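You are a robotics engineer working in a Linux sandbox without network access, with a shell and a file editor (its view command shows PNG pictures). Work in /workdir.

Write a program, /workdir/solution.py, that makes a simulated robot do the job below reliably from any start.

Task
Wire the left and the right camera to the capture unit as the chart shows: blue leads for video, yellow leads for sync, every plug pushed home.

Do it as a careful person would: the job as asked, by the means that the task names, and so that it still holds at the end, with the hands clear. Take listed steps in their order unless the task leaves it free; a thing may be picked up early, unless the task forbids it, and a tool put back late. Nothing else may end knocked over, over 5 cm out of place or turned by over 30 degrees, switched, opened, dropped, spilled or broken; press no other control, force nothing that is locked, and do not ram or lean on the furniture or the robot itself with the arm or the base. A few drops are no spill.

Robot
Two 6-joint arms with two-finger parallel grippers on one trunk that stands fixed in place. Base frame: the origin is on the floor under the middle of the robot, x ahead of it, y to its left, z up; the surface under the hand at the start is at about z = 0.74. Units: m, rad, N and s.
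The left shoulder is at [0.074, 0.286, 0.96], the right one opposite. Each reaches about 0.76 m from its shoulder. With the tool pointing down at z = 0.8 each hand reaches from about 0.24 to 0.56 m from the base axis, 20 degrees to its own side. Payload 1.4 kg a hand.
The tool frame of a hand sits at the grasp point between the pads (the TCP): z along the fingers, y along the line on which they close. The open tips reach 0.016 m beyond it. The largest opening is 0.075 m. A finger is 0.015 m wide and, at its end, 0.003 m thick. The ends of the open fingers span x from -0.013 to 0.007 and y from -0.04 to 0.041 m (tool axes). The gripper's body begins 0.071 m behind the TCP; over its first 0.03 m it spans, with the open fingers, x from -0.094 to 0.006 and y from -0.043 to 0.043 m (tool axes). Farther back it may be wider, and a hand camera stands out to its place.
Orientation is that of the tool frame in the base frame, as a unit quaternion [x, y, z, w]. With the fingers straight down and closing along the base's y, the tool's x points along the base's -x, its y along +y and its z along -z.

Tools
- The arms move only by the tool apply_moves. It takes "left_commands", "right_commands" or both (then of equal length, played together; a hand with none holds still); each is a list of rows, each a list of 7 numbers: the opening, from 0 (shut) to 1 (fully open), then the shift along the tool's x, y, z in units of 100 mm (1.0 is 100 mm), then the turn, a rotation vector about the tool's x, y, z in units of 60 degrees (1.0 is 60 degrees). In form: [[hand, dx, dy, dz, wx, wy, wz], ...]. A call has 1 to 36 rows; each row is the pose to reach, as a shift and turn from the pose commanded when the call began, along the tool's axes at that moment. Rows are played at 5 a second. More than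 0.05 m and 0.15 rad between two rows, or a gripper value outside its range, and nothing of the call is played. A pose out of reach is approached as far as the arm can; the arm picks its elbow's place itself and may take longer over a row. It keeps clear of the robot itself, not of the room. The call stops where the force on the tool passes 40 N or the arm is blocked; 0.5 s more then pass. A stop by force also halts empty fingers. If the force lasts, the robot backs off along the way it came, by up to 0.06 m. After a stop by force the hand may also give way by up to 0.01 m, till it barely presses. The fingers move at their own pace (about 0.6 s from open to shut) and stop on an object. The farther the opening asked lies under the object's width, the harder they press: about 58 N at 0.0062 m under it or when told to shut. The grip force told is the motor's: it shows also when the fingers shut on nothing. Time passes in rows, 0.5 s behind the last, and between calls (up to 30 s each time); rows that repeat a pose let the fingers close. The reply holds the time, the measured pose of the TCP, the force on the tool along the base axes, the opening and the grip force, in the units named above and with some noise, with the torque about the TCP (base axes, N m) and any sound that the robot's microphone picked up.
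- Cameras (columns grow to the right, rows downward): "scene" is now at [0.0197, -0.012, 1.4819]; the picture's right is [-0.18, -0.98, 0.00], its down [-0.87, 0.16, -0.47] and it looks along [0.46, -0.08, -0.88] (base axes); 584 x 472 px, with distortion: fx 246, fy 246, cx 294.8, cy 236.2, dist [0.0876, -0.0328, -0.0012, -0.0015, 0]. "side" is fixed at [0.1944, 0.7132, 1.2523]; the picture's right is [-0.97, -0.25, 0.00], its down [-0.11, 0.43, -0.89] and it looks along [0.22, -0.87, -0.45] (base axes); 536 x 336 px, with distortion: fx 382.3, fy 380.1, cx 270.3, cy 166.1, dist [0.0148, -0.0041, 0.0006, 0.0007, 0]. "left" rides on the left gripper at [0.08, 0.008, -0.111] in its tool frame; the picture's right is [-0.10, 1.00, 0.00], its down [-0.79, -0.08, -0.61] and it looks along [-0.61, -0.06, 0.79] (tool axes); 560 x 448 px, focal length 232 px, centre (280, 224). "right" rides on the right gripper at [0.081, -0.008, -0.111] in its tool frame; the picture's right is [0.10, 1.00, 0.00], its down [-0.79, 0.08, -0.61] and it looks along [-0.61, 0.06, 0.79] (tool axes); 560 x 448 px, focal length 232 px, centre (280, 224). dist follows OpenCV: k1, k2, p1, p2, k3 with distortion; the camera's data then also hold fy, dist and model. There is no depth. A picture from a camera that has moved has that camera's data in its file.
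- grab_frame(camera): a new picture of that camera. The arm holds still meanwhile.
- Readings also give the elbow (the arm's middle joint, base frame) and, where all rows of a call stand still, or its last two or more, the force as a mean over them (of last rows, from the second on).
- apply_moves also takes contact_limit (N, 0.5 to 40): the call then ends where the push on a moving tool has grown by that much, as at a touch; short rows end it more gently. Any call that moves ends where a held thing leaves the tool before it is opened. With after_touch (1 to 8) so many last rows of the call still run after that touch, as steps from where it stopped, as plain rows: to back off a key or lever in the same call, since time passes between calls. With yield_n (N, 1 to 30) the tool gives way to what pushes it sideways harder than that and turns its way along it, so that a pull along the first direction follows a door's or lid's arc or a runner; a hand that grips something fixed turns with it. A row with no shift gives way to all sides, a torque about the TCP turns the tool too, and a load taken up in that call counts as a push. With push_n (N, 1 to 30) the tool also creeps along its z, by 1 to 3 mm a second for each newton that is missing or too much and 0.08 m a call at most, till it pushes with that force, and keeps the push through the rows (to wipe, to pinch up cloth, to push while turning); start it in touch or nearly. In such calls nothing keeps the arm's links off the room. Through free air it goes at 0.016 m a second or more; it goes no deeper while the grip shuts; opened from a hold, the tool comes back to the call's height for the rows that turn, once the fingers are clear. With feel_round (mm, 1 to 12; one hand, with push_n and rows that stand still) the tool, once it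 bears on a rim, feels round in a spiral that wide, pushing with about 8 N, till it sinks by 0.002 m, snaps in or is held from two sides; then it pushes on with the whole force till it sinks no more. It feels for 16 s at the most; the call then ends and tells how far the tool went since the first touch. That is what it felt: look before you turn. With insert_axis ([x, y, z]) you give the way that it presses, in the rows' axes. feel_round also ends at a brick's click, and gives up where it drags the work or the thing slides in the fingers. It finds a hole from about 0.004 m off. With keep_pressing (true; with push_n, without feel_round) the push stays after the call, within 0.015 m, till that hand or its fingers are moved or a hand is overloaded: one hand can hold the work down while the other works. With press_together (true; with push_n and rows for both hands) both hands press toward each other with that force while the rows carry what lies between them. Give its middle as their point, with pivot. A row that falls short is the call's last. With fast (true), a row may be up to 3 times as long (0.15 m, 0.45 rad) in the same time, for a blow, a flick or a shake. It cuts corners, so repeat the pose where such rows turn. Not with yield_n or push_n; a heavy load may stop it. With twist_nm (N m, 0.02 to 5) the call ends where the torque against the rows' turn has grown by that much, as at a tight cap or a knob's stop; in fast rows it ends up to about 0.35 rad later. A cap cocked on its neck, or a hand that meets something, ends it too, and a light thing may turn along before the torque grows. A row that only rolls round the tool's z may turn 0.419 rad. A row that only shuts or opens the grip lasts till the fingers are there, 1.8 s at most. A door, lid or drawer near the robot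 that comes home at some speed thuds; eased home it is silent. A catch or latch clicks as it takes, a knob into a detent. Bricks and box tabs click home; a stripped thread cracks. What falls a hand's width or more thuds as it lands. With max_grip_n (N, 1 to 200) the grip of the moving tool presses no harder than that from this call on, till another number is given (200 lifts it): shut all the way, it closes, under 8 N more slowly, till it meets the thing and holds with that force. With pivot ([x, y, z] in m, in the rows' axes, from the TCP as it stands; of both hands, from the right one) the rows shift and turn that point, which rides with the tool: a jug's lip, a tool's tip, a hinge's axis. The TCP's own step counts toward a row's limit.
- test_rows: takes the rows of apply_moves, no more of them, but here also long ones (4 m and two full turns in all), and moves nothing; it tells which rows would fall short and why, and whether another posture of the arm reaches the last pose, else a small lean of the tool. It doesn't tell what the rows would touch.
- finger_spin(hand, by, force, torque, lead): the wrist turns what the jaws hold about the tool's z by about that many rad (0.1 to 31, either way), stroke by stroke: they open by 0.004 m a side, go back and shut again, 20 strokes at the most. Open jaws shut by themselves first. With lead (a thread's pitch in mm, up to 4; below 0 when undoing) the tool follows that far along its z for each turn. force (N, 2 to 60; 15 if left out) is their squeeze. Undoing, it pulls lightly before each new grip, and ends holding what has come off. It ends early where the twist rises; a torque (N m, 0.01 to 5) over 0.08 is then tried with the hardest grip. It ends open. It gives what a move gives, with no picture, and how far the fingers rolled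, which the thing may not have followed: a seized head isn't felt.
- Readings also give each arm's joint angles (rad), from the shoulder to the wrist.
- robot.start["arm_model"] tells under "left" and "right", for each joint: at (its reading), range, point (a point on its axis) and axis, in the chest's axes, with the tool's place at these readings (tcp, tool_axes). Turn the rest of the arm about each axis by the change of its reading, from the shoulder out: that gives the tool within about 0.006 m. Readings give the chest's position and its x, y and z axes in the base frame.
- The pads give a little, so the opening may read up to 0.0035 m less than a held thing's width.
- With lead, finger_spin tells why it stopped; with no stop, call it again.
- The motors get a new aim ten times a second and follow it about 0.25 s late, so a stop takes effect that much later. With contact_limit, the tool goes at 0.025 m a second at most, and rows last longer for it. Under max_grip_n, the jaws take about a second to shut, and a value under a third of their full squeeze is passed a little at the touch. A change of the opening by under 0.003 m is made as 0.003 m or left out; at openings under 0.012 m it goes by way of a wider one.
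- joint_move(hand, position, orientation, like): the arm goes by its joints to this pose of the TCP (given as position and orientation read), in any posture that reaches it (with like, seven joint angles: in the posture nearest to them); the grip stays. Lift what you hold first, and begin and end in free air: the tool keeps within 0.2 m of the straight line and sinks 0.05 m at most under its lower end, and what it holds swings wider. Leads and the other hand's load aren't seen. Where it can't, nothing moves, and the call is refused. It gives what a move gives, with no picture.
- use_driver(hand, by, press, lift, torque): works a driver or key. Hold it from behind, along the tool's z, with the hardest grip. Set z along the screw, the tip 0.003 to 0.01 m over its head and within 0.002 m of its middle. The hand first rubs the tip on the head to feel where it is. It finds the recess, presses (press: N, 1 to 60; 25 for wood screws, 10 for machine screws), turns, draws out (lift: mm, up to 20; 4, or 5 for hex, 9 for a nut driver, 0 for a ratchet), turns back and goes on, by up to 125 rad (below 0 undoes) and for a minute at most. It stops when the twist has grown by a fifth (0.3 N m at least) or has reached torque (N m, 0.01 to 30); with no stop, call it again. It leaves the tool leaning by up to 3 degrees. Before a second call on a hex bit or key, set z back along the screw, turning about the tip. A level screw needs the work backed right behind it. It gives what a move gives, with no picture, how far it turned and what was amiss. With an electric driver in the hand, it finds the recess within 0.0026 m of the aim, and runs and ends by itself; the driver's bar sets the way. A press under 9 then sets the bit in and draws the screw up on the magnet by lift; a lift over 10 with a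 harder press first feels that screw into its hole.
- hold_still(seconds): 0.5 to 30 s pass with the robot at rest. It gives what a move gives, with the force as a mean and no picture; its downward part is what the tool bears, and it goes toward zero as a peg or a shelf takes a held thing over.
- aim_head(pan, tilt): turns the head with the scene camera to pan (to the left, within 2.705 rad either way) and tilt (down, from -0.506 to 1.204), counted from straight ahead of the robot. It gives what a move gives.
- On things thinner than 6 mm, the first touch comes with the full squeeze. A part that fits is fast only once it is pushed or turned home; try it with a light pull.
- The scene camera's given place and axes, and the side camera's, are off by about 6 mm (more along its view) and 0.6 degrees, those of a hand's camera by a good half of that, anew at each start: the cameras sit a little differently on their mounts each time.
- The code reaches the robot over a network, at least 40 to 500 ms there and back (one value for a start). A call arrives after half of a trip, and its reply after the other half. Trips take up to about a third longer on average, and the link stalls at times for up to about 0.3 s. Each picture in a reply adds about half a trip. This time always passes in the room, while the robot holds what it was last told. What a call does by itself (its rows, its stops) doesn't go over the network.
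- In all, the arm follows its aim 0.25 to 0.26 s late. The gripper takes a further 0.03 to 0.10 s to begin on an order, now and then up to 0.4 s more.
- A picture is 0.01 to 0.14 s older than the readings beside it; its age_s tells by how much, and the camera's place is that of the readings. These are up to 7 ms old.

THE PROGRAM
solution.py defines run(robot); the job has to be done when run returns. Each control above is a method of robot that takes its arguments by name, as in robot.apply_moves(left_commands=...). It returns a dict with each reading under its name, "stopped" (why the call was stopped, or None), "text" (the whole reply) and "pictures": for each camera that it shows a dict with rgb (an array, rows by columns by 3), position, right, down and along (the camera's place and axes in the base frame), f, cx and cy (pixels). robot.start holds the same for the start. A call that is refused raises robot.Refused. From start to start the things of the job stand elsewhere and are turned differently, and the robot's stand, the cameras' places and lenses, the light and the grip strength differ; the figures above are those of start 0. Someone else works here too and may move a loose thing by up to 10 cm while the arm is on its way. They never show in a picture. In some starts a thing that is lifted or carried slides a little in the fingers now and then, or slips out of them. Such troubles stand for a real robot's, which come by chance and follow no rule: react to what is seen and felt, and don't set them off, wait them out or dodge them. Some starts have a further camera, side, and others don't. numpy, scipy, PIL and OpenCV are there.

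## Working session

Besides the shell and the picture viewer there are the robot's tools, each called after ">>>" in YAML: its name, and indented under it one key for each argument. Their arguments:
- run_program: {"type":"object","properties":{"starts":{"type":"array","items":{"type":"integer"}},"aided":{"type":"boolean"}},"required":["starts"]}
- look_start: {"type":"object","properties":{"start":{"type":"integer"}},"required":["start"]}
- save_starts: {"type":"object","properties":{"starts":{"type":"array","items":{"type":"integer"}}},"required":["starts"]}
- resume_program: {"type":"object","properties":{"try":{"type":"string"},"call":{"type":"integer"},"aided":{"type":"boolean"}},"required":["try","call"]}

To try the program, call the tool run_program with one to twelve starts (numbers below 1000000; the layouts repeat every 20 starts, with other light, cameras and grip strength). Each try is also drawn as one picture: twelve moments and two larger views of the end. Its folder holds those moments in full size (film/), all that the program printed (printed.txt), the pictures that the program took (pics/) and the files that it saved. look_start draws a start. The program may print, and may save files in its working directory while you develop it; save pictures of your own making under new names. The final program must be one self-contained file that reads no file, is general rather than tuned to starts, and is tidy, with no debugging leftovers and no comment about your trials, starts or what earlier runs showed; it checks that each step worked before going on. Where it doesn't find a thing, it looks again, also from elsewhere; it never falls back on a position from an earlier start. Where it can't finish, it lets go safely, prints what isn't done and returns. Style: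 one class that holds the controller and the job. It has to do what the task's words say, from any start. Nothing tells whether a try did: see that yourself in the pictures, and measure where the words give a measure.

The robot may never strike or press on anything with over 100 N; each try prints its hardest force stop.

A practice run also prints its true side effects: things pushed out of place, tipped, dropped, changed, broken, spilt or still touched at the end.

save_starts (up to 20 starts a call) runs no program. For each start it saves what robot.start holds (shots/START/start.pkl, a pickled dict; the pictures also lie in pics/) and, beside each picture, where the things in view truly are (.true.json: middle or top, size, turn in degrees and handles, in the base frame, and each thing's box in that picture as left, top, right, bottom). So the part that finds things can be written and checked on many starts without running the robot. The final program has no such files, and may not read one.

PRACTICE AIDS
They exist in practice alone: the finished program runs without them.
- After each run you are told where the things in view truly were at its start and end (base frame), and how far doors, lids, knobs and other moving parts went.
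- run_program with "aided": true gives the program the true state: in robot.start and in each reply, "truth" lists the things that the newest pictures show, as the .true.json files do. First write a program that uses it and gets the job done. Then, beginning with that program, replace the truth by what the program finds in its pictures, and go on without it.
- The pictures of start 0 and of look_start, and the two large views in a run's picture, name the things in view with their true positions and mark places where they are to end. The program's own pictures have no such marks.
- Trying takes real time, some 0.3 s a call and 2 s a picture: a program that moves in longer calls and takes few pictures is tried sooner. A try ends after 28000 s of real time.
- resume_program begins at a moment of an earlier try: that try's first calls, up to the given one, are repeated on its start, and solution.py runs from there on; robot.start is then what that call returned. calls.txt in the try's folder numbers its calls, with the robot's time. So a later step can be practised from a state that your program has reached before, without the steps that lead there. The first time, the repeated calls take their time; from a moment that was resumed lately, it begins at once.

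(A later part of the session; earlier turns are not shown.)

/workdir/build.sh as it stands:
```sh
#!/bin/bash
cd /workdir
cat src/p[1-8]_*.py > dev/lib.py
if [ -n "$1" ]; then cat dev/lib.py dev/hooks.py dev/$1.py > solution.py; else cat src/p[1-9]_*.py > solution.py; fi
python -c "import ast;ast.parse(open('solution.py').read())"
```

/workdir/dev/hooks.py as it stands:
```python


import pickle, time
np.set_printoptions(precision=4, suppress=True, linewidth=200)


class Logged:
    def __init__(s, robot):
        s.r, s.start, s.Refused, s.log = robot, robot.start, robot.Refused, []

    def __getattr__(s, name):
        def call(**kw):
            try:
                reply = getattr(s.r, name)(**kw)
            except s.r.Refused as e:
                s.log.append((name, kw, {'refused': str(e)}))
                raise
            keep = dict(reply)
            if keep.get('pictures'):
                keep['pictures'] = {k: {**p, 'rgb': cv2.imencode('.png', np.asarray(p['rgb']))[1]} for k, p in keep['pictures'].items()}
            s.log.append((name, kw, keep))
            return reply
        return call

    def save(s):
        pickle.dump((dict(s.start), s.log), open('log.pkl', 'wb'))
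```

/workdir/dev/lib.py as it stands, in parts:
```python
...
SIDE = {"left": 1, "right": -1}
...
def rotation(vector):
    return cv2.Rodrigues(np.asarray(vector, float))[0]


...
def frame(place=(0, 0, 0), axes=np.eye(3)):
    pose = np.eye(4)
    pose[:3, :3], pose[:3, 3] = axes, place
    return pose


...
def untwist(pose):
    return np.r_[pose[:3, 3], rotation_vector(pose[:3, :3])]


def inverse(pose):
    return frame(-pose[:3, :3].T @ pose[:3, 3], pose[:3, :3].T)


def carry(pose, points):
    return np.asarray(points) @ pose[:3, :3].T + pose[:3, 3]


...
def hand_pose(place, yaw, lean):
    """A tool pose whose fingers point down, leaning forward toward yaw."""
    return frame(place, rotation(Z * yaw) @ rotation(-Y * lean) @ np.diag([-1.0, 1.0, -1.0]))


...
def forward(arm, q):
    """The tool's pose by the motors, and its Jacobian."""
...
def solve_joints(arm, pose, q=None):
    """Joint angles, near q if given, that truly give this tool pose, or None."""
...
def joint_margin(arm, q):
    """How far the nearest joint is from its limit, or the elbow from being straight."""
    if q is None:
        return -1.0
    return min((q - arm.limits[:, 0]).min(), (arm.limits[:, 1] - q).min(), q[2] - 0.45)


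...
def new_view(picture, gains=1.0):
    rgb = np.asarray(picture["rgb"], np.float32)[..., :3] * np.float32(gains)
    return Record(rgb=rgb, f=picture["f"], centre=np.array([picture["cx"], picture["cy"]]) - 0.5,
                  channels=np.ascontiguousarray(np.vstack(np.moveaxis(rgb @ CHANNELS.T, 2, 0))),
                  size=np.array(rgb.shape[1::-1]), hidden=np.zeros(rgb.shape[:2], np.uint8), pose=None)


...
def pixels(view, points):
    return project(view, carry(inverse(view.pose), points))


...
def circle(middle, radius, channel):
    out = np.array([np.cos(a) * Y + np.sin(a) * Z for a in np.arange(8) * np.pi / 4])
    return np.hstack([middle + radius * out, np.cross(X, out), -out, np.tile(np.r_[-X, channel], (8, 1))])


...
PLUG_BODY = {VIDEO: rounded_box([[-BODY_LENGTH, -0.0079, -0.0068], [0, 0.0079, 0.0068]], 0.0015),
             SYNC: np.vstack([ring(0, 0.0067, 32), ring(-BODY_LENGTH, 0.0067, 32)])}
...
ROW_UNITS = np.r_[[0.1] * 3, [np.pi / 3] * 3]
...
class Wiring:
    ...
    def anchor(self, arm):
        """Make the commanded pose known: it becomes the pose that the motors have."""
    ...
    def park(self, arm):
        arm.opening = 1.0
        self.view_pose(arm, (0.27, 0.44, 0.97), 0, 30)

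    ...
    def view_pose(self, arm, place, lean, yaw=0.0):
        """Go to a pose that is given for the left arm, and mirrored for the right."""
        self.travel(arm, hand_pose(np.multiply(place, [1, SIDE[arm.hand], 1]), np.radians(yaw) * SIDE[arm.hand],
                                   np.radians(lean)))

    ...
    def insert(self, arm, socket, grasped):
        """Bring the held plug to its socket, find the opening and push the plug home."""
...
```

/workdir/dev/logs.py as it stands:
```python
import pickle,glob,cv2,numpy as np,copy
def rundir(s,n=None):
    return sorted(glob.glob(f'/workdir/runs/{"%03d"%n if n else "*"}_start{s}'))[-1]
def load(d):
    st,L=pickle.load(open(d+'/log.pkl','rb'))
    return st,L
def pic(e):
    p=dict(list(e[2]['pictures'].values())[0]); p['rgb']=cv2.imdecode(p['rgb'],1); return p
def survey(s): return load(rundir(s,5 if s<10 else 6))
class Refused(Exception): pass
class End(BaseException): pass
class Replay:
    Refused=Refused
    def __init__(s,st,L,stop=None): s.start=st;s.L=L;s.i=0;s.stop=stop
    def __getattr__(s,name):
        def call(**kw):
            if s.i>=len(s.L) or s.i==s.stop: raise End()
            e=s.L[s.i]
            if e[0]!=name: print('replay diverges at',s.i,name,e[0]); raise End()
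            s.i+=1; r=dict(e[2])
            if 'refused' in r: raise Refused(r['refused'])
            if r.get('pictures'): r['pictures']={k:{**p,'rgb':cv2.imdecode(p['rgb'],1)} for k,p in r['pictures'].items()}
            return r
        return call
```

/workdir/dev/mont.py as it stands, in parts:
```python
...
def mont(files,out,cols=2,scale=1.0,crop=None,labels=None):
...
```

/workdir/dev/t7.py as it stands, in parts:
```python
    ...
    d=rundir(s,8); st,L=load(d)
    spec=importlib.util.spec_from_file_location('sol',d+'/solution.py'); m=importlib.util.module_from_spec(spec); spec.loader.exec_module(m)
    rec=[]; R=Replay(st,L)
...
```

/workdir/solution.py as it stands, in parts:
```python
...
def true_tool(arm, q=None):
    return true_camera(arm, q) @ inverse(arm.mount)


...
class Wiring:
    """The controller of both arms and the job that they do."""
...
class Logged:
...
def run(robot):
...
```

```bash
cd /workdir; python - <<'EOF'
import sys,re; sys.path.insert(0,'/workdir/dev')
from logs import *
st,L=load(rundir(1))
for i in (34,36,51):
    print(i,L[i][0])
    for t in L[i][2]['truth'].values() if isinstance(L[i][2]['truth'],dict) else L[i][2]['truth']: print('   ',t)
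EOF
```

```text
34 grab_frame
    {'name': 'video lead', 'centre': [0.241, 0.099, 0.743], 'corners': [[0.248, -0.125, 0.747], [0.248, -0.125, 0.747], [0.234, 0.324, 0.747], [0.234, 0.324, 0.747]], 'top_z': 0.747}
    {'name': 'video plug', 'centre': [0.233, 0.348, 0.747], 'size': [0.016, 0.014, 0.051], 'yaw': 2.0, 'tilt': 90, 'foot_top_z': [0.74, 0.754]}
    {'name': 'video plug', 'centre': [0.249, -0.149, 0.747], 'size': [0.016, 0.014, 0.051], 'yaw': -178.0, 'tilt': 90, 'foot_top_z': [0.74, 0.754]}
    {'name': 'sync lead', 'centre': [0.298, 0.073, 0.743], 'corners': [[0.302, -0.164, 0.747], [0.302, -0.164, 0.747], [0.294, 0.31, 0.747], [0.294, 0.31, 0.747]], 'top_z': 0.747}
    {'name': 'sync plug', 'centre': [0.294, 0.334, 0.747], 'size': [0.014, 0.014, 0.052], 'yaw': 1.0, 'tilt': 90, 'foot_top_z': [0.74, 0.754]}
    {'name': 'sync plug', 'centre': [0.302, -0.188, 0.747], 'size': [0.014, 0.014, 0.052], 'yaw': -179.0, 'tilt': 90, 'foot_top_z': [0.74, 0.754]}
    {'name': 'video lead', 'centre': [0.36, 0.131, 0.755], 'corners': [[0.437, -0.07, 0.749], [0.437, -0.07, 0.749], [0.394, 0.296, 0.795], [0.333, 0.275, 0.777]], 'top_z': 0.795}
    {'name': 'video plug', 'centre': [0.418, 0.296, 0.796], 'size': [0.016, 0.014, 0.051], 'yaw': -90.0, 'tilt': 91, 'foot_top_z': [0.788, 0.803]}
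    {'name': 'video plug', 'centre': [0.446, -0.092, 0.748], 'size': [0.016, 0.014, 0.051], 'yaw': -157.0, 'tilt': 87, 'foot_top_z': [0.739, 0.756]}
    {'name': 'sync lead', 'centre': [0.391, 0.003, 0.743], 'corners': [[0.364, -0.232, 0.747], [0.397, 0.239, 0.747], [0.397, 0.239, 0.747], [0.364, -0.232, 0.747]], 'top_z': 0.747}
    {'name': 'sync plug', 'centre': [0.394, 0.263, 0.747], 'size': [0.014, 0.014, 0.052], 'yaw': 7.0, 'tilt': 90, 'foot_top_z': [0.74, 0.754]}
    {'name': 'sync plug', 'centre': [0.361, -0.256, 0.747], 'size': [0.014, 0.014, 0.052], 'yaw': 173.0, 'tilt': 90, 'foot_top_z': [0.74, 0.754]}
36 grab_frame
    {'name': 'video lead', 'centre': [0.241, 0.099, 0.743], 'corners': [[0.248, -0.125, 0.747], [0.248, -0.125, 0.747], [0.234, 0.324, 0.747], [0.234, 0.324, 0.747]], 'top_z': 0.747}
    {'name': 'video plug', 'centre': [0.233, 0.348, 0.747], 'size': [0.016, 0.014, 0.051], 'yaw': 2.0, 'tilt': 90, 'foot_top_z': [0.74, 0.754]}
    {'name': 'video plug', 'centre': [0.249, -0.149, 0.747], 'size': [0.016, 0.014, 0.051], 'yaw': -178.0, 'tilt': 90, 'foot_top_z': [0.74, 0.754]}
    {'name': 'sync lead', 'centre': [0.298, 0.073, 0.743], 'corners': [[0.302, -0.164, 0.747], [0.302, -0.164, 0.747], [0.294, 0.31, 0.747], [0.294, 0.31, 0.747]], 'top_z': 0.747}
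    {'name': 'sync plug', 'centre': [0.294, 0.334, 0.747], 'size': [0.014, 0.014, 0.052], 'yaw': 1.0, 'tilt': 90, 'foot_top_z': [0.74, 0.754]}
    {'name': 'sync plug', 'centre': [0.302, -0.188, 0.747], 'size': [0.014, 0.014, 0.052], 'yaw': -179.0, 'tilt': 90, 'foot_top_z': [0.74, 0.754]}
    {'name': 'video lead', 'centre': [0.371, 0.133, 0.756], 'corners': [[0.437, -0.07, 0.749], [0.437, -0.07, 0.749], [0.421, 0.296, 0.798], [0.359, 0.278, 0.779]], 'top_z': 0.798}
    {'name': 'video plug', 'centre': [0.444, 0.296, 0.798], 'size': [0.016, 0.014, 0.051], 'yaw': -89.0, 'tilt': 92, 'foot_top_z': [0.79, 0.806]}
    {'name': 'video plug', 'centre': [0.446, -0.092, 0.748], 'size': [0.016, 0.014, 0.051], 'yaw': -157.0, 'tilt': 87, 'foot_top_z': [0.739, 0.756]}
    {'name': 'sync lead', 'centre': [0.391, 0.003, 0.743], 'corners': [[0.364, -0.232, 0.747], [0.397, 0.239, 0.747], [0.397, 0.239, 0.747], [0.364, -0.232, 0.747]], 'top_z': 0.747}
    {'name': 'sync plug', 'centre': [0.394, 0.263, 0.747], 'size': [0.014, 0.014, 0.052], 'yaw': 7.0, 'tilt': 90, 'foot_top_z': [0.74, 0.754]}
    {'name': 'sync plug', 'centre': [0.361, -0.256, 0.747], 'size': [0.014, 0.014, 0.052], 'yaw': 173.0, 'tilt': 90, 'foot_top_z': [0.74, 0.754]}
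51 grab_frame
    {'name': 'video lead', 'centre': [0.241, 0.099, 0.743], 'corners': [[0.248, -0.125, 0.747], [0.248, -0.125, 0.747], [0.234, 0.324, 0.747], [0.234, 0.324, 0.747]], 'top_z': 0.747}
    {'name': 'video plug', 'centre': [0.233, 0.348, 0.747], 'size': [0.016, 0.014, 0.051], 'yaw': 2.0, 'tilt': 90, 'foot_top_z': [0.74, 0.754]}
    {'name': 'video plug', 'centre': [0.249, -0.149, 0.747], 'size': [0.016, 0.014, 0.051], 'yaw': -178.0, 'tilt': 90, 'foot_top_z': [0.74, 0.754]}
    {'name': 'sync lead', 'centre': [0.298, 0.073, 0.743], 'corners': [[0.302, -0.164, 0.747], [0.302, -0.164, 0.747], [0.294, 0.31, 0.747], [0.294, 0.31, 0.747]], 'top_z': 0.747}
    {'name': 'sync plug', 'centre': [0.294, 0.334, 0.747], 'size': [0.014, 0.014, 0.052], 'yaw': 1.0, 'tilt': 90, 'foot_top_z': [0.74, 0.754]}
    {'name': 'sync plug', 'centre': [0.302, -0.188, 0.747], 'size': [0.014, 0.014, 0.052], 'yaw': -179.0, 'tilt': 90, 'foot_top_z': [0.74, 0.754]}
    {'name': 'video lead', 'centre': [0.371, 0.134, 0.755], 'corners': [[0.437, -0.069, 0.748], [0.437, -0.069, 0.748], [0.422, 0.298, 0.796], [0.36, 0.278, 0.778]], 'top_z': 0.796}
    {'name': 'video plug', 'centre': [0.445, 0.298, 0.797], 'size': [0.016, 0.014, 0.051], 'yaw': -89.0, 'tilt': 92, 'foot_top_z': [0.789, 0.805]}
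    {'name': 'video plug', 'centre': [0.447, -0.091, 0.747], 'size': [0.016, 0.014, 0.051], 'yaw': -157.0, 'tilt': 88, 'foot_top_z': [0.739, 0.755]}
    {'name': 'sync lead', 'centre': [0.391, 0.003, 0.743], 'corners': [[0.364, -0.232, 0.747], [0.397, 0.239, 0.747], [0.397, 0.239, 0.747], [0.364, -0.232, 0.747]], 'top_z': 0.747}
    {'name': 'sync plug', 'centre': [0.394, 0.263, 0.747], 'size': [0.014, 0.014, 0.052], 'yaw': 7.0, 'tilt': 90, 'foot_top_z': [0.74, 0.754]}
    {'name': 'sync plug', 'centre': [0.361, -0.256, 0.747], 'size': [0.014, 0.014, 0.052], 'yaw': 173.0, 'tilt': 90, 'foot_top_z': [0.74, 0.754]}
```

```bash
cd /workdir; cat > dev/rp.py <<'EOF'
"""replay a run with its own solution.py; hooks get (module, wiring, replay)"""
import sys,pickle,os; sys.path.insert(0,'/workdir/dev')
from logs import *
import importlib.util
np.set_printoptions(precision=2, suppress=True, linewidth=200)
def module(path):
    spec=importlib.util.spec_from_file_location('sol',path); m=importlib.util.module_from_spec(spec); spec.loader.exec_module(m); return m
def replay(d,hook,stop=None):
    st,L=load(d); m=module(d+'/solution.py'); R=Replay(st,L,stop); W=[]
    oi=m.Wiring.__init__
    def init(self,robot): oi(self,robot); W.append(self); hook(m,self,R)
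    m.Wiring.__init__=init; m.Logged.save=lambda s:None
    t='/tmp/rp%d'%os.getpid(); os.makedirs(t,exist_ok=True); os.chdir(t)
    so=sys.stdout
    try: m.run(R)
    except End: pass
    return m,W[0],R
EOF
cat > dev/t11.py <<'EOF'
from rp import *
s=int(sys.argv[1]); d=rundir(s,int(sys.argv[2])); rec=[]
def hook(m,w,R):
    cls=type(w); osp=cls.sight_plug; ol=cls.look; oin=cls.insert; cur={}
    def look(self,arm):
        v=ol(self,arm); cur['v']=v; return v
    def ins(self,arm,socket,*a):
        cur['socket']=socket; cur['n']=R.i; return oin(self,arm,socket,*a)
    def sp(self,arm,kind,held):
        out=osp(self,arm,kind,held); v=cur['v']
        rec.append(dict(call=R.i-1,n=cur['n'],kind=kind,hand=arm.hand,socket=cur['socket'],rig=self.rig,grasped=held,held=out,tool=m.true_tool(arm),mount=arm.mount,width=arm.width,gains=arm.gains,pose=v.pose,truth=R.L[R.i-1][2].get('truth')))
        return out
    cls.look=look; cls.sight_plug=sp; cls.insert=ins
replay(d,hook)
pickle.dump(rec,open(d+'/sights.pkl','wb')); print(s,len(rec))
EOF
cd dev; (python t11.py 0 11 | tail -1; python t11.py 5 11| tail -1) & (python t11.py 1 11| tail -1; python t11.py 8 11| tail -1); wait; python - <<'EOF'
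import sys,re; sys.path.insert(0,'/workdir/dev')
from logs import *
st,L=load(rundir(1))
for t in st['truth']: 
    if 'lead' not in t['name'] and 'plug' not in t['name']: print(t)
EOF
```

```text
1 28
0 39
5 10
8 13
```

```bash
cd /workdir; python - <<'EOF'
import sys,re; sys.path.insert(0,'/workdir/dev')
from logs import *
st,L=load(rundir(1))
print([t['name'] for t in st['truth']])
seen={}
for e in L:
    for t in e[2].get('truth') or []:
        if 'lead' not in t['name'] and 'plug' not in t['name']: seen[t['name']+str(t['centre'])]=t
for t in seen.values(): print(t)
EOF
cat shots/1/pics/*left.true.json | head -c 1500; ls shots/1/pics; cat dev/mont.py
```

```text
['video lead', 'video plug', 'video plug', 'sync lead', 'sync plug', 'sync plug', 'video lead', 'video plug', 'video plug', 'sync lead', 'sync plug', 'sync plug']
{'name': 'wiring chart', 'centre': [0.737, -0.054, 0.873], 'size': [0.42, 0.193, 0.265], 'yaw': -97.0, 'tilt': 0, 'foot_top_z': [0.74, 1.005]}
{'name': 'insulating tape', 'centre': [0.795, -0.46, 0.749], 'size': [0.062, 0.062, 0.019], 'yaw': -90.0, 'tilt': 0, 'foot_top_z': [0.74, 0.759]}
{"time_s": 0.0, "things": [{"name": "video lead", "centre": [0.241, 0.099, 0.743], "corners": [[0.248, -0.125, 0.747], [0.248, -0.125, 0.747], [0.234, 0.324, 0.747], [0.234, 0.324, 0.747]], "top_z": 0.747, "box": [80, 57, 405, 112]}, {"name": "video plug", "centre": [0.233, 0.348, 0.747], "size": [0.016, 0.014, 0.051], "yaw": 2.0, "tilt": 90, "foot_top_z": [0.74, 0.754], "box": [404, 46, 449, 65]}, {"name": "video plug", "centre": [0.249, -0.149, 0.747], "size": [0.016, 0.014, 0.051], "yaw": -178.0, "tilt": 90, "foot_top_z": [0.74, 0.754], "box": [46, 105, 82, 120]}, {"name": "sync lead", "centre": [0.298, 0.073, 0.743], "corners": [[0.302, -0.164, 0.747], [0.302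, -0.164, 0.747], [0.294, 0.31, 0.747], [0.294, 0.31, 0.747]], "top_z": 0.747, "box": [77, 111, 386, 151]}, {"name": "sync plug", "centre": [0.294, 0.334, 0.747], "size": [0.014, 0.014, 0.052], "yaw": 1.0, "tilt": 90, "foot_top_z": [0.74, 0.754], "box": [386, 104, 424, 117]}, {"name": "sync plug", "centre": [0.302, -0.188, 0.747], "size": [0.014, 0.014, 0.052], "yaw": -179.0, "tilt": 90, "foot_top_z": [0.74, 0.754], "box": [48, 146, 80, 157]}, {"name": "video lead", "centre": [0.444, 0.109, 0.743], "corners": [[0.449, -0.116, 0.747], [0.449, -0.116, 0.747], [0.436, 0.334, 0.747], [0.436, 0.334, 0.747]], "top_z": 0.747, "box": [147, 198, 387, 225]}, {"name": "video plug", "centre": [0.435, 0.358, 0.747], "size": [0.016, 0.014, 0.051], "yaw": 3.0, "tilt": 90, "foot_top_z": [0.74, 0.754], "box": [387, 191, 418, 204]}, {"000_left.json
000_left.png
000_left.true.json
000_right.json
000_right.png
000_right.true.json
000_scene.json
000_scene.png
000_scene.true.json
000_side.json
000_side.png
000_side.true.json
import sys,cv2,numpy as np
def mont(files,out,cols=2,scale=1.0,crop=None,labels=None):
    ims=[]
    for i,f in enumerate(files):
        im=cv2.imread(f) if isinstance(f,str) else f
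        if im is None: im=np.zeros((100,100,3),np.uint8)
        if crop: im=im[crop[1]:crop[3],crop[0]:crop[2]]
        if scale!=1: im=cv2.resize(im,None,fx=scale,fy=scale,interpolation=cv2.INTER_CUBIC)
        im=im.copy()
        lab=labels[i] if labels else (f[-30:] if isinstance(f,str) else str(i))
        cv2.putText(im,lab,(3,12),0,0.4,(0,0,255),1)
        ims.append(im)
    H=max(i.shape[0] for i in ims);W=max(i.shape[1] for i in ims)
    rows=(len(ims)+cols-1)//cols
    M=np.zeros((rows*H,cols*W,3),np.uint8)
    for k,im in enumerate(ims):
        r,c=divmod(k,cols);M[r*H:r*H+im.shape[0],c*W:c*W+im.shape[1]]=im
    cv2.imwrite(out,M)
```

```bash
cd /workdir/dev; cat > t12.py <<'EOF'
from rp import *
from mont import mont
import lib as m
ims=[];labs=[]
for s,calls in ((0,(36,44,228,95)),(1,(36,146,243,323)),(5,(35,99)),(8,(36,92))):
    d=rundir(s,11); st,L=load(d); rec=pickle.load(open(d+'/sights.pkl','rb'))
    for c in calls:
        r=min(rec,key=lambda r:abs(r['call']-c))
        v=m.new_view(pic(L[r['call']]),r['gains']); v.pose=r['pose']
        im=np.clip(v.rgb,0,255).astype(np.uint8)[:,:,::-1]
        P=r['tool']@r['held']; uv=m.pixels(v,m.carry(P,m.PLUG_BODY[r['kind']]))
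        c0=uv.mean(0).astype(int); x0,y0=c0[0]-40,c0[1]-45; k=5
        im=cv2.resize(im[y0:y0+80,x0:x0+80],None,fx=k,fy=k,interpolation=cv2.INTER_CUBIC)
        f=lambda uv:((uv-[x0,y0]+0.5)*k-0.5)
        cv2.polylines(im,[cv2.convexHull(f(uv).astype(np.int32))],True,(0,0,255),1)
        t=f(m.pixels(v,m.carry(P,[[0.013,0,0]])))[0]; cv2.circle(im,tuple(t.astype(int).tolist()),2,(0,0,255),-1)
        ims.append(im); labs.append(f'{s} {r["call"]}')
mont(ims,'/workdir/view/a.png',4,labels=labs)
EOF
python t12.py
```

```text
(no output)
```

View /workdir/view/a.png

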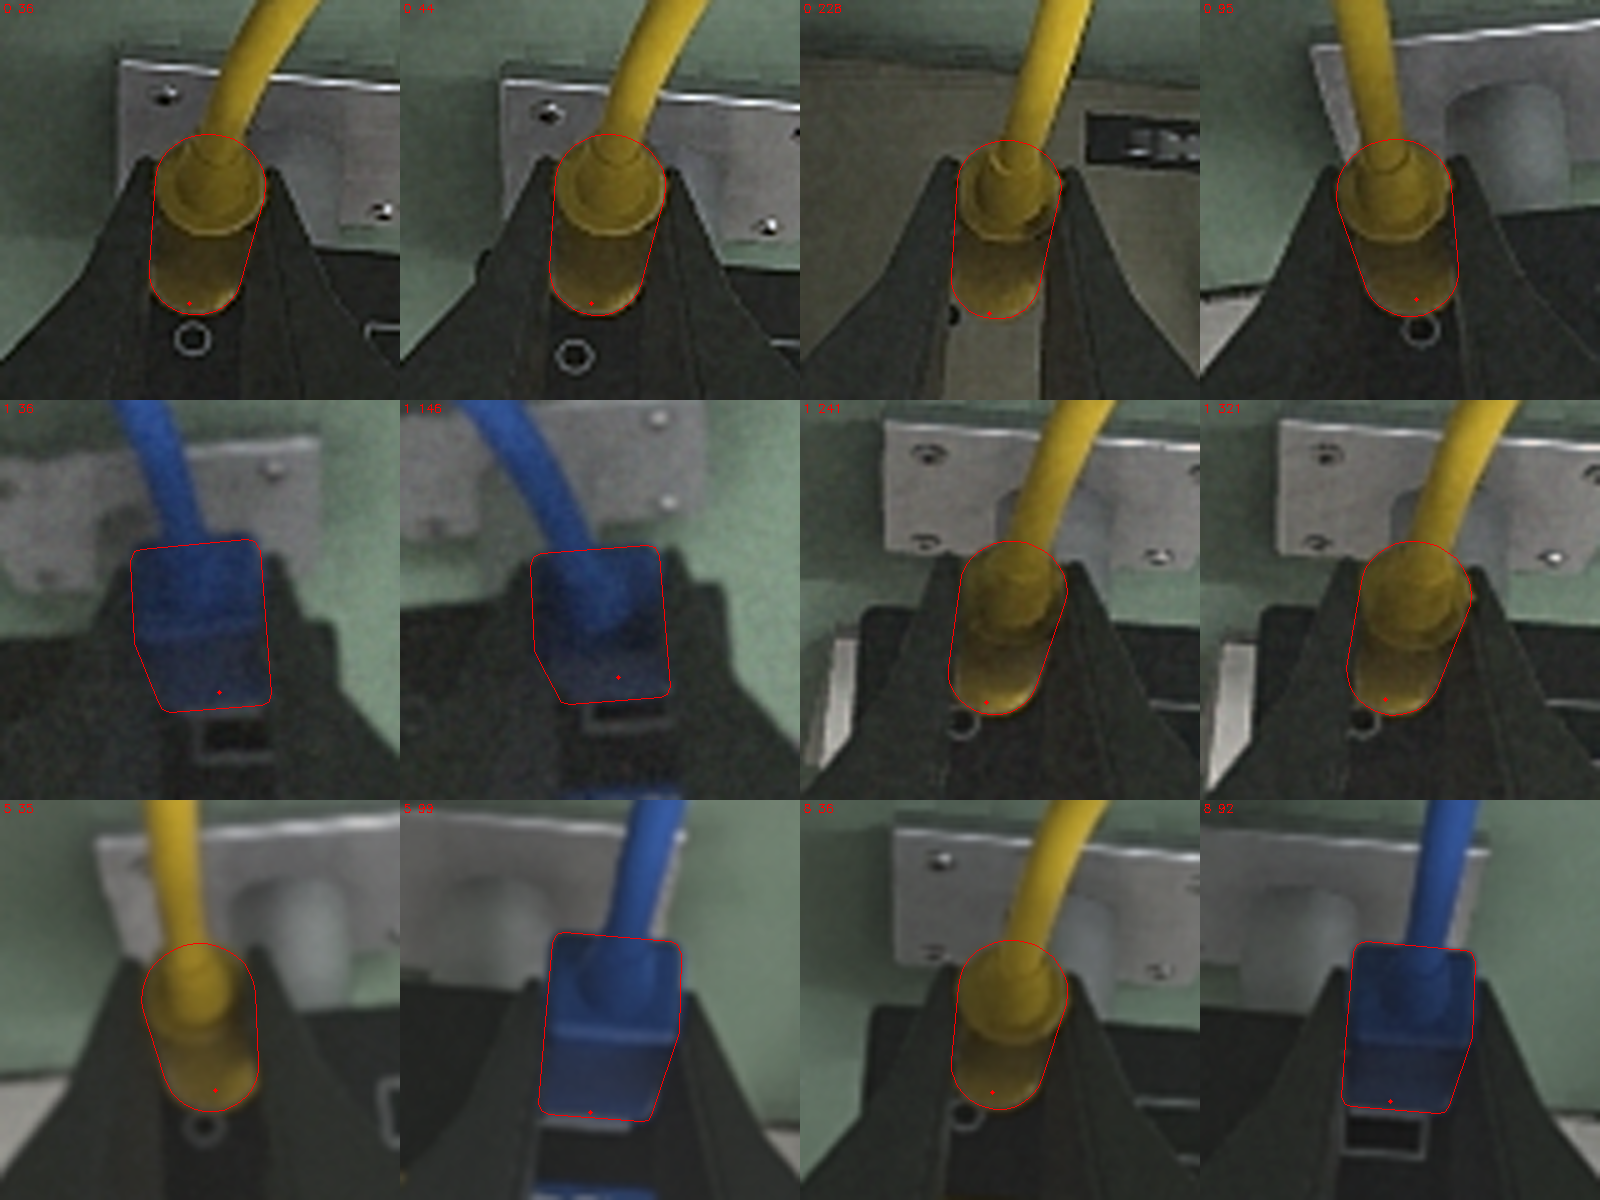

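```bash
cd /workdir; cat > dev/x_body.py <<'EOF'


def run(robot):
    w = Wiring(robot)
    for arm in w.arms.values():
        w.anchor(arm)
    for arm in sorted(w.arms.values(), key=lambda arm: SIDE[arm.hand] * arm.tool[1, 3]):
        w.view_pose(arm, (0.30, 0.30, 0.99), 0)
    w.park(w.arms['right'])
    arm = w.arms['left']
    w.view_pose(arm, (0.40, 0.2, 0.87), 20)
    out = []
    for lean, y, yaw in product((35, 10), np.arange(-0.3, 0.46, 0.075), range(-150, 151, 30)):
        poses = [hand_pose([x, y, 0.755], np.radians(yaw), np.radians(lean)) for x in np.arange(0.42, 0.10, -0.01)]
        poses = [p for p in poses if joint_margin(arm, solve_joints(arm, p)) > 0.03]
        if not poses:
            continue
        qs = [solve_joints(arm, p) for p in poses]
        keep = [0] + [i for i in range(1, len(qs)) if np.abs(np.diff(qs[:i + 1], axis=0)).max() < 0.5]
        qs = [qs[i] for i in keep]
        lead = list(np.linspace(arm.aim, qs[0], 4)[1:-1])
        back = inverse(forward(arm, arm.aim)[0])
        rows = [[1.0, *(untwist(back @ forward(arm, q)[0]) / ROW_UNITS).tolist()] for q in lead + qs]
        try:
            text = robot.test_rows(left_commands=rows)['text']
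        except robot.Refused as e:
            text = 'REFUSED ' + str(e)
        out.append((lean, y, yaw, lead + qs, text))
    pickle.dump((arm, out), open('body.pkl', 'wb'))
    print(len(out), out[5][4], out[40][4])
EOF
./build.sh x_body
```

```text
(no output)
```

>>> run_program:
  starts: [0]
  aided: true

```text
start 0: the program ran to its end; ended at 83 s after 167 calls; force stops 0; side effects: none; picture: runs/012_start0/film.png
truly, at the start (base frame, m): video lead middle [0.243, -0.04, 0.743]; video plug middle [0.263, 0.208, 0.747], turned -5.0 degrees; video plug middle [0.222, -0.288, 0.747], turned 175.0 degrees; sync lead middle [0.395, -0.036, 0.743]; sync plug middle [0.367, 0.223, 0.747], turned 4.0 degrees; sync plug middle [0.423, -0.295, 0.747], turned -175.0 degrees; video lead middle [0.325, -0.03, 0.743]; video plug middle [0.333, 0.219, 0.747], turned -2.0 degrees; video plug middle [0.316, -0.278, 0.747], turned 178.0 degrees; sync lead middle [0.401, -0.11, 0.746]; sync plug middle [0.411, 0.151, 0.747], turned 177.0 degrees; sync plug middle [0.401, -0.371, 0.747], turned 1.0 degrees
truly, at the end (base frame, m): video lead middle [0.243, -0.04, 0.743]; video plug middle [0.263, 0.208, 0.747], turned -5.0 degrees; video plug middle [0.222, -0.288, 0.747], turned 175.0 degrees; sync lead middle [0.395, -0.036, 0.743]; sync plug middle [0.367, 0.223, 0.747], turned 4.0 degrees; sync plug middle [0.423, -0.295, 0.747], turned -175.0 degrees; video lead middle [0.325, -0.03, 0.743]; video plug middle [0.333, 0.219, 0.747], turned -2.0 degrees; video plug middle [0.316, -0.278, 0.747], turned 178.0 degrees; sync lead middle [0.401, -0.11, 0.746]; sync plug middle [0.411, 0.151, 0.747], turned 177.0 degrees; sync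 plug middle [0.401, -0.371, 0.747], turned 1.0 degrees
161 left hand would fall short: row 19, 20, 21, 22, 23, 24, 25, 26, 27, 28, 29, 30 (row 19: the arm would meet the robot's body; short by 0.007 m and 0.0 rad; no clear posture reaches the last pose from here) left hand would fall short: row 22, 23, 24, 25, 26, 27, 28, 29, 30, 31, 32, 33, 34 (row 22: the arm would meet the robot's body; short by 0.01 m and 0.0 rad; no clear posture reaches the last pose from here)
```

```bash
cd /workdir/dev; cat > t13.py <<'EOF'
import pickle,re,numpy as np
import lib as m
np.set_printoptions(precision=3, suppress=True, linewidth=200)
arm,out=pickle.load(open('/workdir/runs/012_start0/body.pkl','rb'))
def chain(q):
    pose=np.eye(4); pts=[]
    for i,a in enumerate(q-arm.zero):
        pts.append(m.carry(pose,arm.points[i])); t=m.rotation(arm.axes[i]*a); pose=pose@m.frame(arm.points[i]-t@arm.points[i],t)
    return pts,pose@arm.tool
for lean,y,yaw,qs,text in out:
    g=re.search(r'\(row (\d+): ([^;]*); short by ([\d.]+) m',text)
    if lean!=35 and yaw not in(0,60,-60): continue
    if g:
        i=int(g[1])-1; pts,T=chain(qs[i])
        print(lean,round(y,3),yaw,'row',i,g[2][-12:],g[3],'tcp',T[:3,3],'j4',pts[3],'j5',pts[4],'cam',(T@arm.mount)[:3,3])
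    else: print(lean,round(y,3),yaw,'ok to',chain(qs[-1])[1][0,3].round(2),text[:40])
EOF
python t13.py
```

```text
35 -0.3 -120 row 2 robot's body 0.086 tcp [ 0.16  -0.3    0.755] j4 [ 0.182 -0.216  0.982] j5 [ 0.198 -0.283  0.934] cam [ 0.232 -0.192  0.8  ]
35 -0.3 -90 row 4 robot's body 0.008 tcp [ 0.22  -0.3    0.755] j4 [ 0.208 -0.201  0.978] j5 [ 0.229 -0.272  0.938] cam [ 0.228 -0.171  0.8  ]
35 -0.3 -60 row 4 robot's body 0.012 tcp [ 0.23  -0.3    0.755] j4 [ 0.19  -0.208  0.978] j5 [ 0.208 -0.28   0.938] cam [ 0.172 -0.184  0.8  ]
35 -0.225 -150 row 2 robot's body 0.036 tcp [ 0.21  -0.225  0.755] j4 [ 0.259 -0.189  0.99 ] j5 [ 0.276 -0.232  0.92 ] cam [ 0.326 -0.167  0.8  ]
35 -0.225 -120 row 11 robot's body 0.01 tcp [ 0.23  -0.225  0.755] j4 [ 0.248 -0.147  0.985] j5 [ 0.274 -0.207  0.932] cam [ 0.302 -0.117  0.8  ]
35 -0.225 -90 row 18 robot's body 0.007 tcp [ 0.22  -0.225  0.755] j4 [ 0.207 -0.127  0.978] j5 [ 0.231 -0.197  0.938] cam [ 0.228 -0.096  0.8  ]
35 -0.225 -60 row 20 robot's body 0.011 tcp [ 0.23  -0.225  0.755] j4 [ 0.188 -0.134  0.978] j5 [ 0.21  -0.205  0.939] cam [ 0.172 -0.109  0.8  ]
35 -0.225 -30 row 12 robot's body 0.007 tcp [ 0.29  -0.225  0.755] j4 [ 0.227 -0.162  0.982] j5 [ 0.25  -0.228  0.935] cam [ 0.182 -0.153  0.8  ]
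35 -0.225 0 row 2 robot's body 0.08 tcp [ 0.26  -0.225  0.755] j4 [ 0.197 -0.212  0.989] j5 [ 0.211 -0.262  0.923] cam [ 0.131 -0.217  0.8  ]
35 -0.15 -150 row 11 robot's body 0.004 tcp [ 0.23  -0.15   0.755] j4 [ 0.28  -0.119  0.99 ] j5 [ 0.3   -0.155  0.917] cam [ 0.346 -0.092  0.8  ]
35 -0.15 -120 row 19 robot's body 0.01 tcp [ 0.23  -0.15   0.755] j4 [ 0.248 -0.075  0.985] j5 [ 0.276 -0.132  0.931] cam [ 0.302 -0.042  0.8  ]
35 -0.15 -90 row 22 robot's body 0.007 tcp [ 0.22  -0.15   0.755] j4 [ 0.205 -0.053  0.979] j5 [ 0.233 -0.121  0.938] cam [ 0.228 -0.021  0.8  ]
35 -0.15 -60 row 21 robot's body 0.011 tcp [ 0.23  -0.15   0.755] j4 [ 0.186 -0.059  0.977] j5 [ 0.211 -0.129  0.939] cam [ 0.172 -0.034  0.8  ]
35 -0.15 -30 row 15 robot's body 0.007 tcp [ 0.29  -0.15   0.755] j4 [ 0.224 -0.087  0.981] j5 [ 0.252 -0.152  0.936] cam [ 0.182 -0.078  0.8  ]
35 -0.15 0 row 13 robot's body 0.009 tcp [ 0.31  -0.15   0.755] j4 [ 0.243 -0.132  0.988] j5 [ 0.266 -0.185  0.927] cam [ 0.181 -0.142  0.8  ]
35 -0.15 30 row 4 robot's body 0.006 tcp [ 0.3   -0.15   0.755] j4 [ 0.251 -0.187  0.99 ] j5 [ 0.263 -0.216  0.912] cam [ 0.184 -0.208  0.8  ]
35 -0.075 -150 row 18 robot's body 0.004 tcp [ 0.23  -0.075  0.755] j4 [ 0.283 -0.047  0.99 ] j5 [ 0.303 -0.079  0.915] cam [ 0.346 -0.017  0.8  ]
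35 -0.075 -120 row 21 robot's body 0.01 tcp [ 0.23  -0.075  0.755] j4 [ 0.247 -0.004  0.987] j5 [ 0.279 -0.055  0.929] cam [0.302 0.033 0.8  ]
35 -0.075 -90 row 22 robot's body 0.007 tcp [ 0.22  -0.075  0.755] j4 [0.202 0.019 0.979] j5 [ 0.235 -0.046  0.937] cam [0.228 0.054 0.8  ]
35 -0.075 -60 row 21 robot's body 0.011 tcp [ 0.23  -0.075  0.755] j4 [0.183 0.015 0.977] j5 [ 0.213 -0.053  0.939] cam [0.172 0.041 0.8  ]
35 -0.075 -30 row 15 robot's body 0.007 tcp [ 0.29  -0.075  0.755] j4 [ 0.221 -0.012  0.98 ] j5 [ 0.254 -0.075  0.936] cam [ 0.182 -0.003  0.8  ]
35 -0.075 0 row 13 robot's body 0.008 tcp [ 0.31  -0.075  0.755] j4 [ 0.24  -0.055  0.987] j5 [ 0.268 -0.108  0.928] cam [ 0.181 -0.067  0.8  ]
35 -0.075 30 row 14 robot's body 0.006 tcp [ 0.3   -0.075  0.755] j4 [ 0.25  -0.109  0.99 ] j5 [ 0.265 -0.14   0.914] cam [ 0.184 -0.133  0.8  ]
35 0.0 -150 row 14 robot's body 0.004 tcp [ 0.23  -0.     0.755] j4 [0.287 0.023 0.99 ] j5 [ 0.306 -0.001  0.912] cam [0.346 0.058 0.8  ]
35 0.0 -120 row 21 robot's body 0.01 tcp [0.23  0.    0.755] j4 [0.248 0.066 0.988] j5 [0.284 0.022 0.926] cam [0.302 0.108 0.8  ]
35 0.0 -90 row 22 robot's body 0.007 tcp [0.22  0.    0.755] j4 [0.199 0.09  0.98 ] j5 [0.239 0.031 0.936] cam [0.228 0.129 0.8  ]
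35 0.0 -60 row 21 robot's body 0.011 tcp [0.23  0.    0.755] j4 [0.179 0.088 0.977] j5 [0.216 0.023 0.939] cam [0.172 0.116 0.8  ]
35 0.0 -30 row 15 robot's body 0.007 tcp [0.29  0.    0.755] j4 [0.217 0.062 0.979] j5 [0.257 0.002 0.937] cam [0.182 0.072 0.8  ]
35 0.0 0 row 13 robot's body 0.009 tcp [0.31  0.    0.755] j4 [0.237 0.022 0.986] j5 [ 0.27  -0.031  0.93 ] cam [0.181 0.008 0.8  ]
35 0.0 30 row 14 robot's body 0.007 tcp [0.3   0.    0.755] j4 [ 0.249 -0.03   0.99 ] j5 [ 0.268 -0.064  0.916] cam [ 0.184 -0.058  0.8  ]
35 0.0 60 ok to 0.37 every row is in reach
35 0.075 -150 row 4 robot's body 0.004 tcp [0.23  0.075 0.755] j4 [0.293 0.094 0.989] j5 [0.31  0.079 0.908] cam [0.346 0.133 0.8  ]
35 0.075 -120 row 21 robot's body 0.01 tcp [0.23  0.075 0.755] j4 [0.252 0.133 0.99 ] j5 [0.289 0.101 0.922] cam [0.302 0.183 0.8  ]
35 0.075 -90 row 22 robot's body 0.007 tcp [0.22  0.075 0.755] j4 [0.197 0.158 0.983] j5 [0.244 0.109 0.934] cam [0.228 0.204 0.8  ]
35 0.075 -60 row 21 robot's body 0.011 tcp [0.23  0.075 0.755] j4 [0.174 0.159 0.977] j5 [0.221 0.101 0.939] cam [0.172 0.191 0.8  ]
35 0.075 -30 row 15 robot's body 0.007 tcp [0.29  0.075 0.755] j4 [0.211 0.135 0.978] j5 [0.261 0.08  0.938] cam [0.182 0.147 0.8  ]
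35 0.075 0 row 13 robot's body 0.009 tcp [0.31  0.075 0.755] j4 [0.231 0.098 0.984] j5 [0.274 0.048 0.933] cam [0.181 0.083 0.8  ]
35 0.075 30 row 14 robot's body 0.007 tcp [0.3   0.075 0.755] j4 [0.245 0.05  0.99 ] j5 [0.272 0.014 0.92 ] cam [0.184 0.017 0.8  ]
35 0.075 60 ok to 0.31 every row is in reach
35 0.15 -150 row 2 robot's body 0.076 tcp [0.16  0.15  0.755] j4 [0.226 0.168 0.988] j5 [0.241 0.156 0.907] cam [0.276 0.208 0.8  ]
35 0.15 -120 row 21 robot's body 0.01 tcp [0.23  0.15  0.755] j4 [0.263 0.2   0.99 ] j5 [0.295 0.184 0.915] cam [0.302 0.258 0.8  ]
35 0.15 -90 row 22 robot's body 0.007 tcp [0.22  0.15  0.755] j4 [0.199 0.221 0.986] j5 [0.252 0.191 0.929] cam [0.228 0.279 0.8  ]
35 0.15 -60 row 21 robot's body 0.011 tcp [0.23  0.15  0.755] j4 [0.168 0.224 0.979] j5 [0.228 0.182 0.938] cam [0.172 0.266 0.8  ]
35 0.15 -30 row 15 robot's body 0.007 tcp [0.29  0.15  0.755] j4 [0.203 0.203 0.977] j5 [0.265 0.162 0.939] cam [0.182 0.222 0.8  ]
35 0.15 0 row 13 robot's body 0.009 tcp [0.31  0.15  0.755] j4 [0.223 0.172 0.981] j5 [0.278 0.129 0.935] cam [0.181 0.158 0.8  ]
35 0.15 30 row 14 robot's body 0.007 tcp [0.3   0.15  0.755] j4 [0.238 0.13  0.989] j5 [0.277 0.094 0.924] cam [0.184 0.092 0.8  ]
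35 0.15 60 row 19 robot's body 0.008 tcp [0.25  0.15  0.755] j4 [0.232 0.084 0.988] j5 [0.244 0.069 0.907] cam [0.178 0.042 0.8  ]
35 0.225 -120 row 2 robot's body 0.039 tcp [0.19  0.225 0.755] j4 [0.238 0.274 0.988] j5 [0.257 0.271 0.907] cam [0.262 0.333 0.8  ]
35 0.225 -90 row 22 robot's body 0.007 tcp [0.22  0.225 0.755] j4 [0.215 0.285 0.99 ] j5 [0.259 0.28  0.919] cam [0.228 0.354 0.8  ]
35 0.225 -60 row 21 robot's body 0.011 tcp [0.23  0.225 0.755] j4 [0.171 0.281 0.984] j5 [0.236 0.27  0.932] cam [0.172 0.341 0.8  ]
35 0.225 -30 row 15 robot's body 0.007 tcp [0.29  0.225 0.755] j4 [0.198 0.265 0.978] j5 [0.27  0.247 0.938] cam [0.182 0.297 0.8  ]
35 0.225 0 row 13 robot's body 0.009 tcp [0.31  0.225 0.755] j4 [0.213 0.24  0.978] j5 [0.281 0.213 0.938] cam [0.181 0.233 0.8  ]
35 0.225 30 row 14 robot's body 0.007 tcp [0.3   0.225 0.755] j4 [0.227 0.207 0.986] j5 [0.281 0.177 0.93 ] cam [0.184 0.167 0.8  ]
35 0.225 60 row 19 robot's body 0.008 tcp [0.25  0.225 0.755] j4 [0.226 0.169 0.99 ] j5 [0.251 0.149 0.912] cam [0.178 0.117 0.8  ]
35 0.225 90 ok to 0.4 every row is in reach
35 0.3 -90 row 22 robot's body 0.007 tcp [0.22  0.3   0.755] j4 [0.236 0.365 0.988] j5 [0.256 0.373 0.907] cam [0.228 0.429 0.8  ]
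35 0.3 -60 row 21 robot's body 0.011 tcp [0.23  0.3   0.755] j4 [0.192 0.348 0.99 ] j5 [0.237 0.365 0.921] cam [0.172 0.416 0.8  ]
35 0.3 -30 row 15 robot's body 0.007 tcp [0.29  0.3   0.755] j4 [0.204 0.324 0.982] j5 [0.273 0.335 0.935] cam [0.182 0.372 0.8  ]
35 0.3 0 row 13 robot's body 0.009 tcp [0.31  0.3   0.755] j4 [0.208 0.3   0.977] j5 [0.283 0.3   0.939] cam [0.181 0.308 0.8  ]
35 0.3 30 row 14 robot's body 0.007 tcp [0.3   0.3   0.755] j4 [0.214 0.276 0.981] j5 [0.283 0.265 0.935] cam [0.184 0.242 0.8  ]
35 0.3 60 row 19 robot's body 0.008 tcp [0.25  0.3   0.755] j4 [0.21  0.252 0.99 ] j5 [0.257 0.237 0.922] cam [0.178 0.192 0.8  ]
35 0.3 90 row 22 robot's body 0.007 tcp [0.22  0.3   0.755] j4 [0.236 0.235 0.988] j5 [0.256 0.227 0.907] cam [0.212 0.171 0.8  ]
35 0.375 -90 ok to 0.4 every row is in reach
35 0.375 -60 row 21 robot's body 0.009 tcp [0.23  0.375 0.755] j4 [0.208 0.433 0.99 ] j5 [0.229 0.452 0.911] cam [0.172 0.491 0.8  ]
35 0.375 -30 row 19 robot's body 0.011 tcp [0.25  0.375 0.755] j4 [0.183 0.393 0.988] j5 [0.229 0.428 0.927] cam [0.142 0.447 0.8  ]
35 0.375 0 row 13 robot's body 0.009 tcp [0.31  0.375 0.755] j4 [0.213 0.36  0.978] j5 [0.281 0.387 0.938] cam [0.181 0.383 0.8  ]
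35 0.375 30 row 14 robot's body 0.007 tcp [0.3   0.375 0.755] j4 [0.208 0.336 0.978] j5 [0.28  0.353 0.938] cam [0.184 0.317 0.8  ]
35 0.375 60 row 19 robot's body 0.008 tcp [0.25  0.375 0.755] j4 [0.191 0.319 0.984] j5 [0.256 0.329 0.932] cam [0.178 0.267 0.8  ]
35 0.375 90 row 22 robot's body 0.007 tcp [0.22  0.375 0.755] j4 [0.215 0.315 0.99 ] j5 [0.259 0.32  0.919] cam [0.212 0.246 0.8  ]
35 0.375 120 row 2 robot's body 0.047 tcp [0.19  0.375 0.755] j4 [0.238 0.326 0.988] j5 [0.257 0.329 0.907] cam [0.248 0.259 0.8  ]
35 0.45 -60 ok to 0.25 every row is in reach
35 0.45 -30 row 22 robot's body 0.01 tcp [0.22  0.45  0.755] j4 [0.168 0.479 0.99 ] j5 [0.189 0.513 0.917] cam [0.112 0.522 0.8  ]
35 0.45 0 row 23 robot's body 0.005 tcp [0.21  0.45  0.755] j4 [0.138 0.428 0.986] j5 [0.17  0.482 0.93 ] cam [0.081 0.458 0.8  ]
35 0.45 30 row 14 robot's body 0.007 tcp [0.3   0.45  0.755] j4 [0.213 0.397 0.977] j5 [0.276 0.438 0.939] cam [0.184 0.392 0.8  ]
35 0.45 60 row 19 robot's body 0.008 tcp [0.25  0.45  0.755] j4 [0.187 0.378 0.979] j5 [0.249 0.416 0.937] cam [0.178 0.342 0.8  ]
35 0.45 90 row 22 robot's body 0.007 tcp [0.22  0.45  0.755] j4 [0.199 0.379 0.986] j5 [0.252 0.409 0.929] cam [0.212 0.321 0.8  ]
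35 0.45 120 row 22 robot's body 0.006 tcp [0.22  0.45  0.755] j4 [0.252 0.4   0.99 ] j5 [0.285 0.417 0.915] cam [0.278 0.334 0.8  ]
35 0.45 150 row 2 robot's body 0.08 tcp [0.16  0.45  0.755] j4 [0.226 0.432 0.988] j5 [0.241 0.444 0.907] cam [0.268 0.378 0.8  ]
10 -0.225 -60 row 2 robot's body 0.119 tcp [ 0.12  -0.225  0.755] j4 [ 0.126 -0.226  0.999] j5 [ 0.132 -0.276  0.933] cam [ 0.078 -0.136  0.85 ]
10 -0.225 0 row 2 robot's body 0.073 tcp [ 0.13  -0.225  0.755] j4 [ 0.144 -0.223  1.   ] j5 [ 0.151 -0.264  0.927] cam [ 0.032 -0.217  0.85 ]
10 -0.15 -60 row 13 robot's body 0.008 tcp [ 0.22  -0.15   0.755] j4 [ 0.223 -0.151  0.999] j5 [ 0.24  -0.199  0.933] cam [ 0.178 -0.061  0.85 ]
10 -0.15 0 row 8 robot's body 0.006 tcp [ 0.28  -0.15   0.755] j4 [ 0.292 -0.145  1.   ] j5 [ 0.313 -0.185  0.93 ] cam [ 0.182 -0.142  0.85 ]
10 -0.075 -60 row 22 robot's body 0.006 tcp [ 0.22  -0.075  0.755] j4 [ 0.222 -0.076  0.999] j5 [ 0.243 -0.123  0.933] cam [0.178 0.014 0.85 ]
10 -0.075 0 row 16 robot's body 0.005 tcp [ 0.28  -0.075  0.755] j4 [ 0.291 -0.069  1.   ] j5 [ 0.315 -0.108  0.93 ] cam [ 0.182 -0.067  0.85 ]
10 -0.075 60 ok to 0.3 every row is in reach
10 0.0 -60 row 22 robot's body 0.006 tcp [0.22  0.    0.755] j4 [ 0.221 -0.001  0.999] j5 [ 0.246 -0.047  0.933] cam [0.178 0.089 0.85 ]
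10 0.0 0 row 16 robot's body 0.005 tcp [0.28  0.    0.755] j4 [0.289 0.006 1.   ] j5 [ 0.319 -0.031  0.931] cam [0.182 0.008 0.85 ]
10 0.0 60 ok to 0.25 every row is in reach
10 0.075 -60 row 22 robot's body 0.006 tcp [0.22  0.075 0.755] j4 [0.22  0.073 0.999] j5 [0.25  0.031 0.933] cam [0.178 0.164 0.85 ]
10 0.075 0 row 16 robot's body 0.005 tcp [0.28  0.075 0.755] j4 [0.288 0.081 1.   ] j5 [0.323 0.048 0.931] cam [0.182 0.083 0.85 ]
10 0.075 60 row 21 robot's body 0.01 tcp [0.23  0.075 0.755] j4 [0.24  0.084 1.   ] j5 [0.262 0.057 0.924] cam [ 0.174 -0.006  0.85 ]
10 0.15 -60 row 22 robot's body 0.006 tcp [0.22  0.15  0.755] j4 [0.218 0.146 0.999] j5 [0.255 0.11  0.933] cam [0.178 0.239 0.85 ]
10 0.15 0 row 16 robot's body 0.007 tcp [0.28  0.15  0.755] j4 [0.285 0.156 1.   ] j5 [0.327 0.129 0.932] cam [0.182 0.158 0.85 ]
10 0.15 60 row 21 robot's body 0.01 tcp [0.23  0.15  0.755] j4 [0.239 0.161 1.   ] j5 [0.268 0.138 0.925] cam [0.174 0.069 0.85 ]
10 0.225 -60 row 22 robot's body 0.006 tcp [0.22  0.225 0.755] j4 [0.218 0.218 1.   ] j5 [0.262 0.194 0.932] cam [0.178 0.314 0.85 ]
10 0.225 0 row 16 robot's body 0.007 tcp [0.28  0.225 0.755] j4 [0.283 0.229 0.999] j5 [0.331 0.213 0.933] cam [0.182 0.233 0.85 ]
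10 0.225 60 row 21 robot's body 0.01 tcp [0.23  0.225 0.755] j4 [0.235 0.238 1.   ] j5 [0.274 0.224 0.928] cam [0.174 0.144 0.85 ]
10 0.3 -60 row 22 robot's body 0.006 tcp [0.22  0.3   0.755] j4 [0.22  0.288 1.   ] j5 [0.266 0.285 0.93 ] cam [0.178 0.389 0.85 ]
10 0.3 0 row 16 robot's body 0.007 tcp [0.28  0.3   0.755] j4 [0.282 0.3   0.999] j5 [0.333 0.3   0.933] cam [0.182 0.308 0.85 ]
10 0.3 60 row 21 robot's body 0.01 tcp [0.23  0.3   0.755] j4 [0.23  0.312 1.   ] j5 [0.276 0.315 0.93 ] cam [0.174 0.219 0.85 ]
10 0.375 -60 row 22 robot's body 0.006 tcp [0.22  0.375 0.755] j4 [0.225 0.362 1.   ] j5 [0.264 0.376 0.928] cam [0.178 0.464 0.85 ]
10 0.375 0 row 16 robot's body 0.005 tcp [0.28  0.375 0.755] j4 [0.283 0.371 0.999] j5 [0.331 0.387 0.933] cam [0.182 0.383 0.85 ]
10 0.375 60 row 21 robot's body 0.01 tcp [0.23  0.375 0.755] j4 [0.228 0.383 1.   ] j5 [0.272 0.405 0.932] cam [0.174 0.294 0.85 ]
10 0.45 -60 row 22 robot's body 0.006 tcp [0.22  0.45  0.755] j4 [0.229 0.439 1.   ] j5 [0.258 0.463 0.925] cam [0.178 0.539 0.85 ]
10 0.45 0 row 26 robot's body 0.004 tcp [0.18  0.45  0.755] j4 [0.189 0.443 1.   ] j5 [0.221 0.479 0.931] cam [0.082 0.458 0.85 ]
10 0.45 60 row 21 robot's body 0.01 tcp [0.23  0.45  0.755] j4 [0.228 0.454 0.999] j5 [0.266 0.489 0.933] cam [0.174 0.369 0.85 ]
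```

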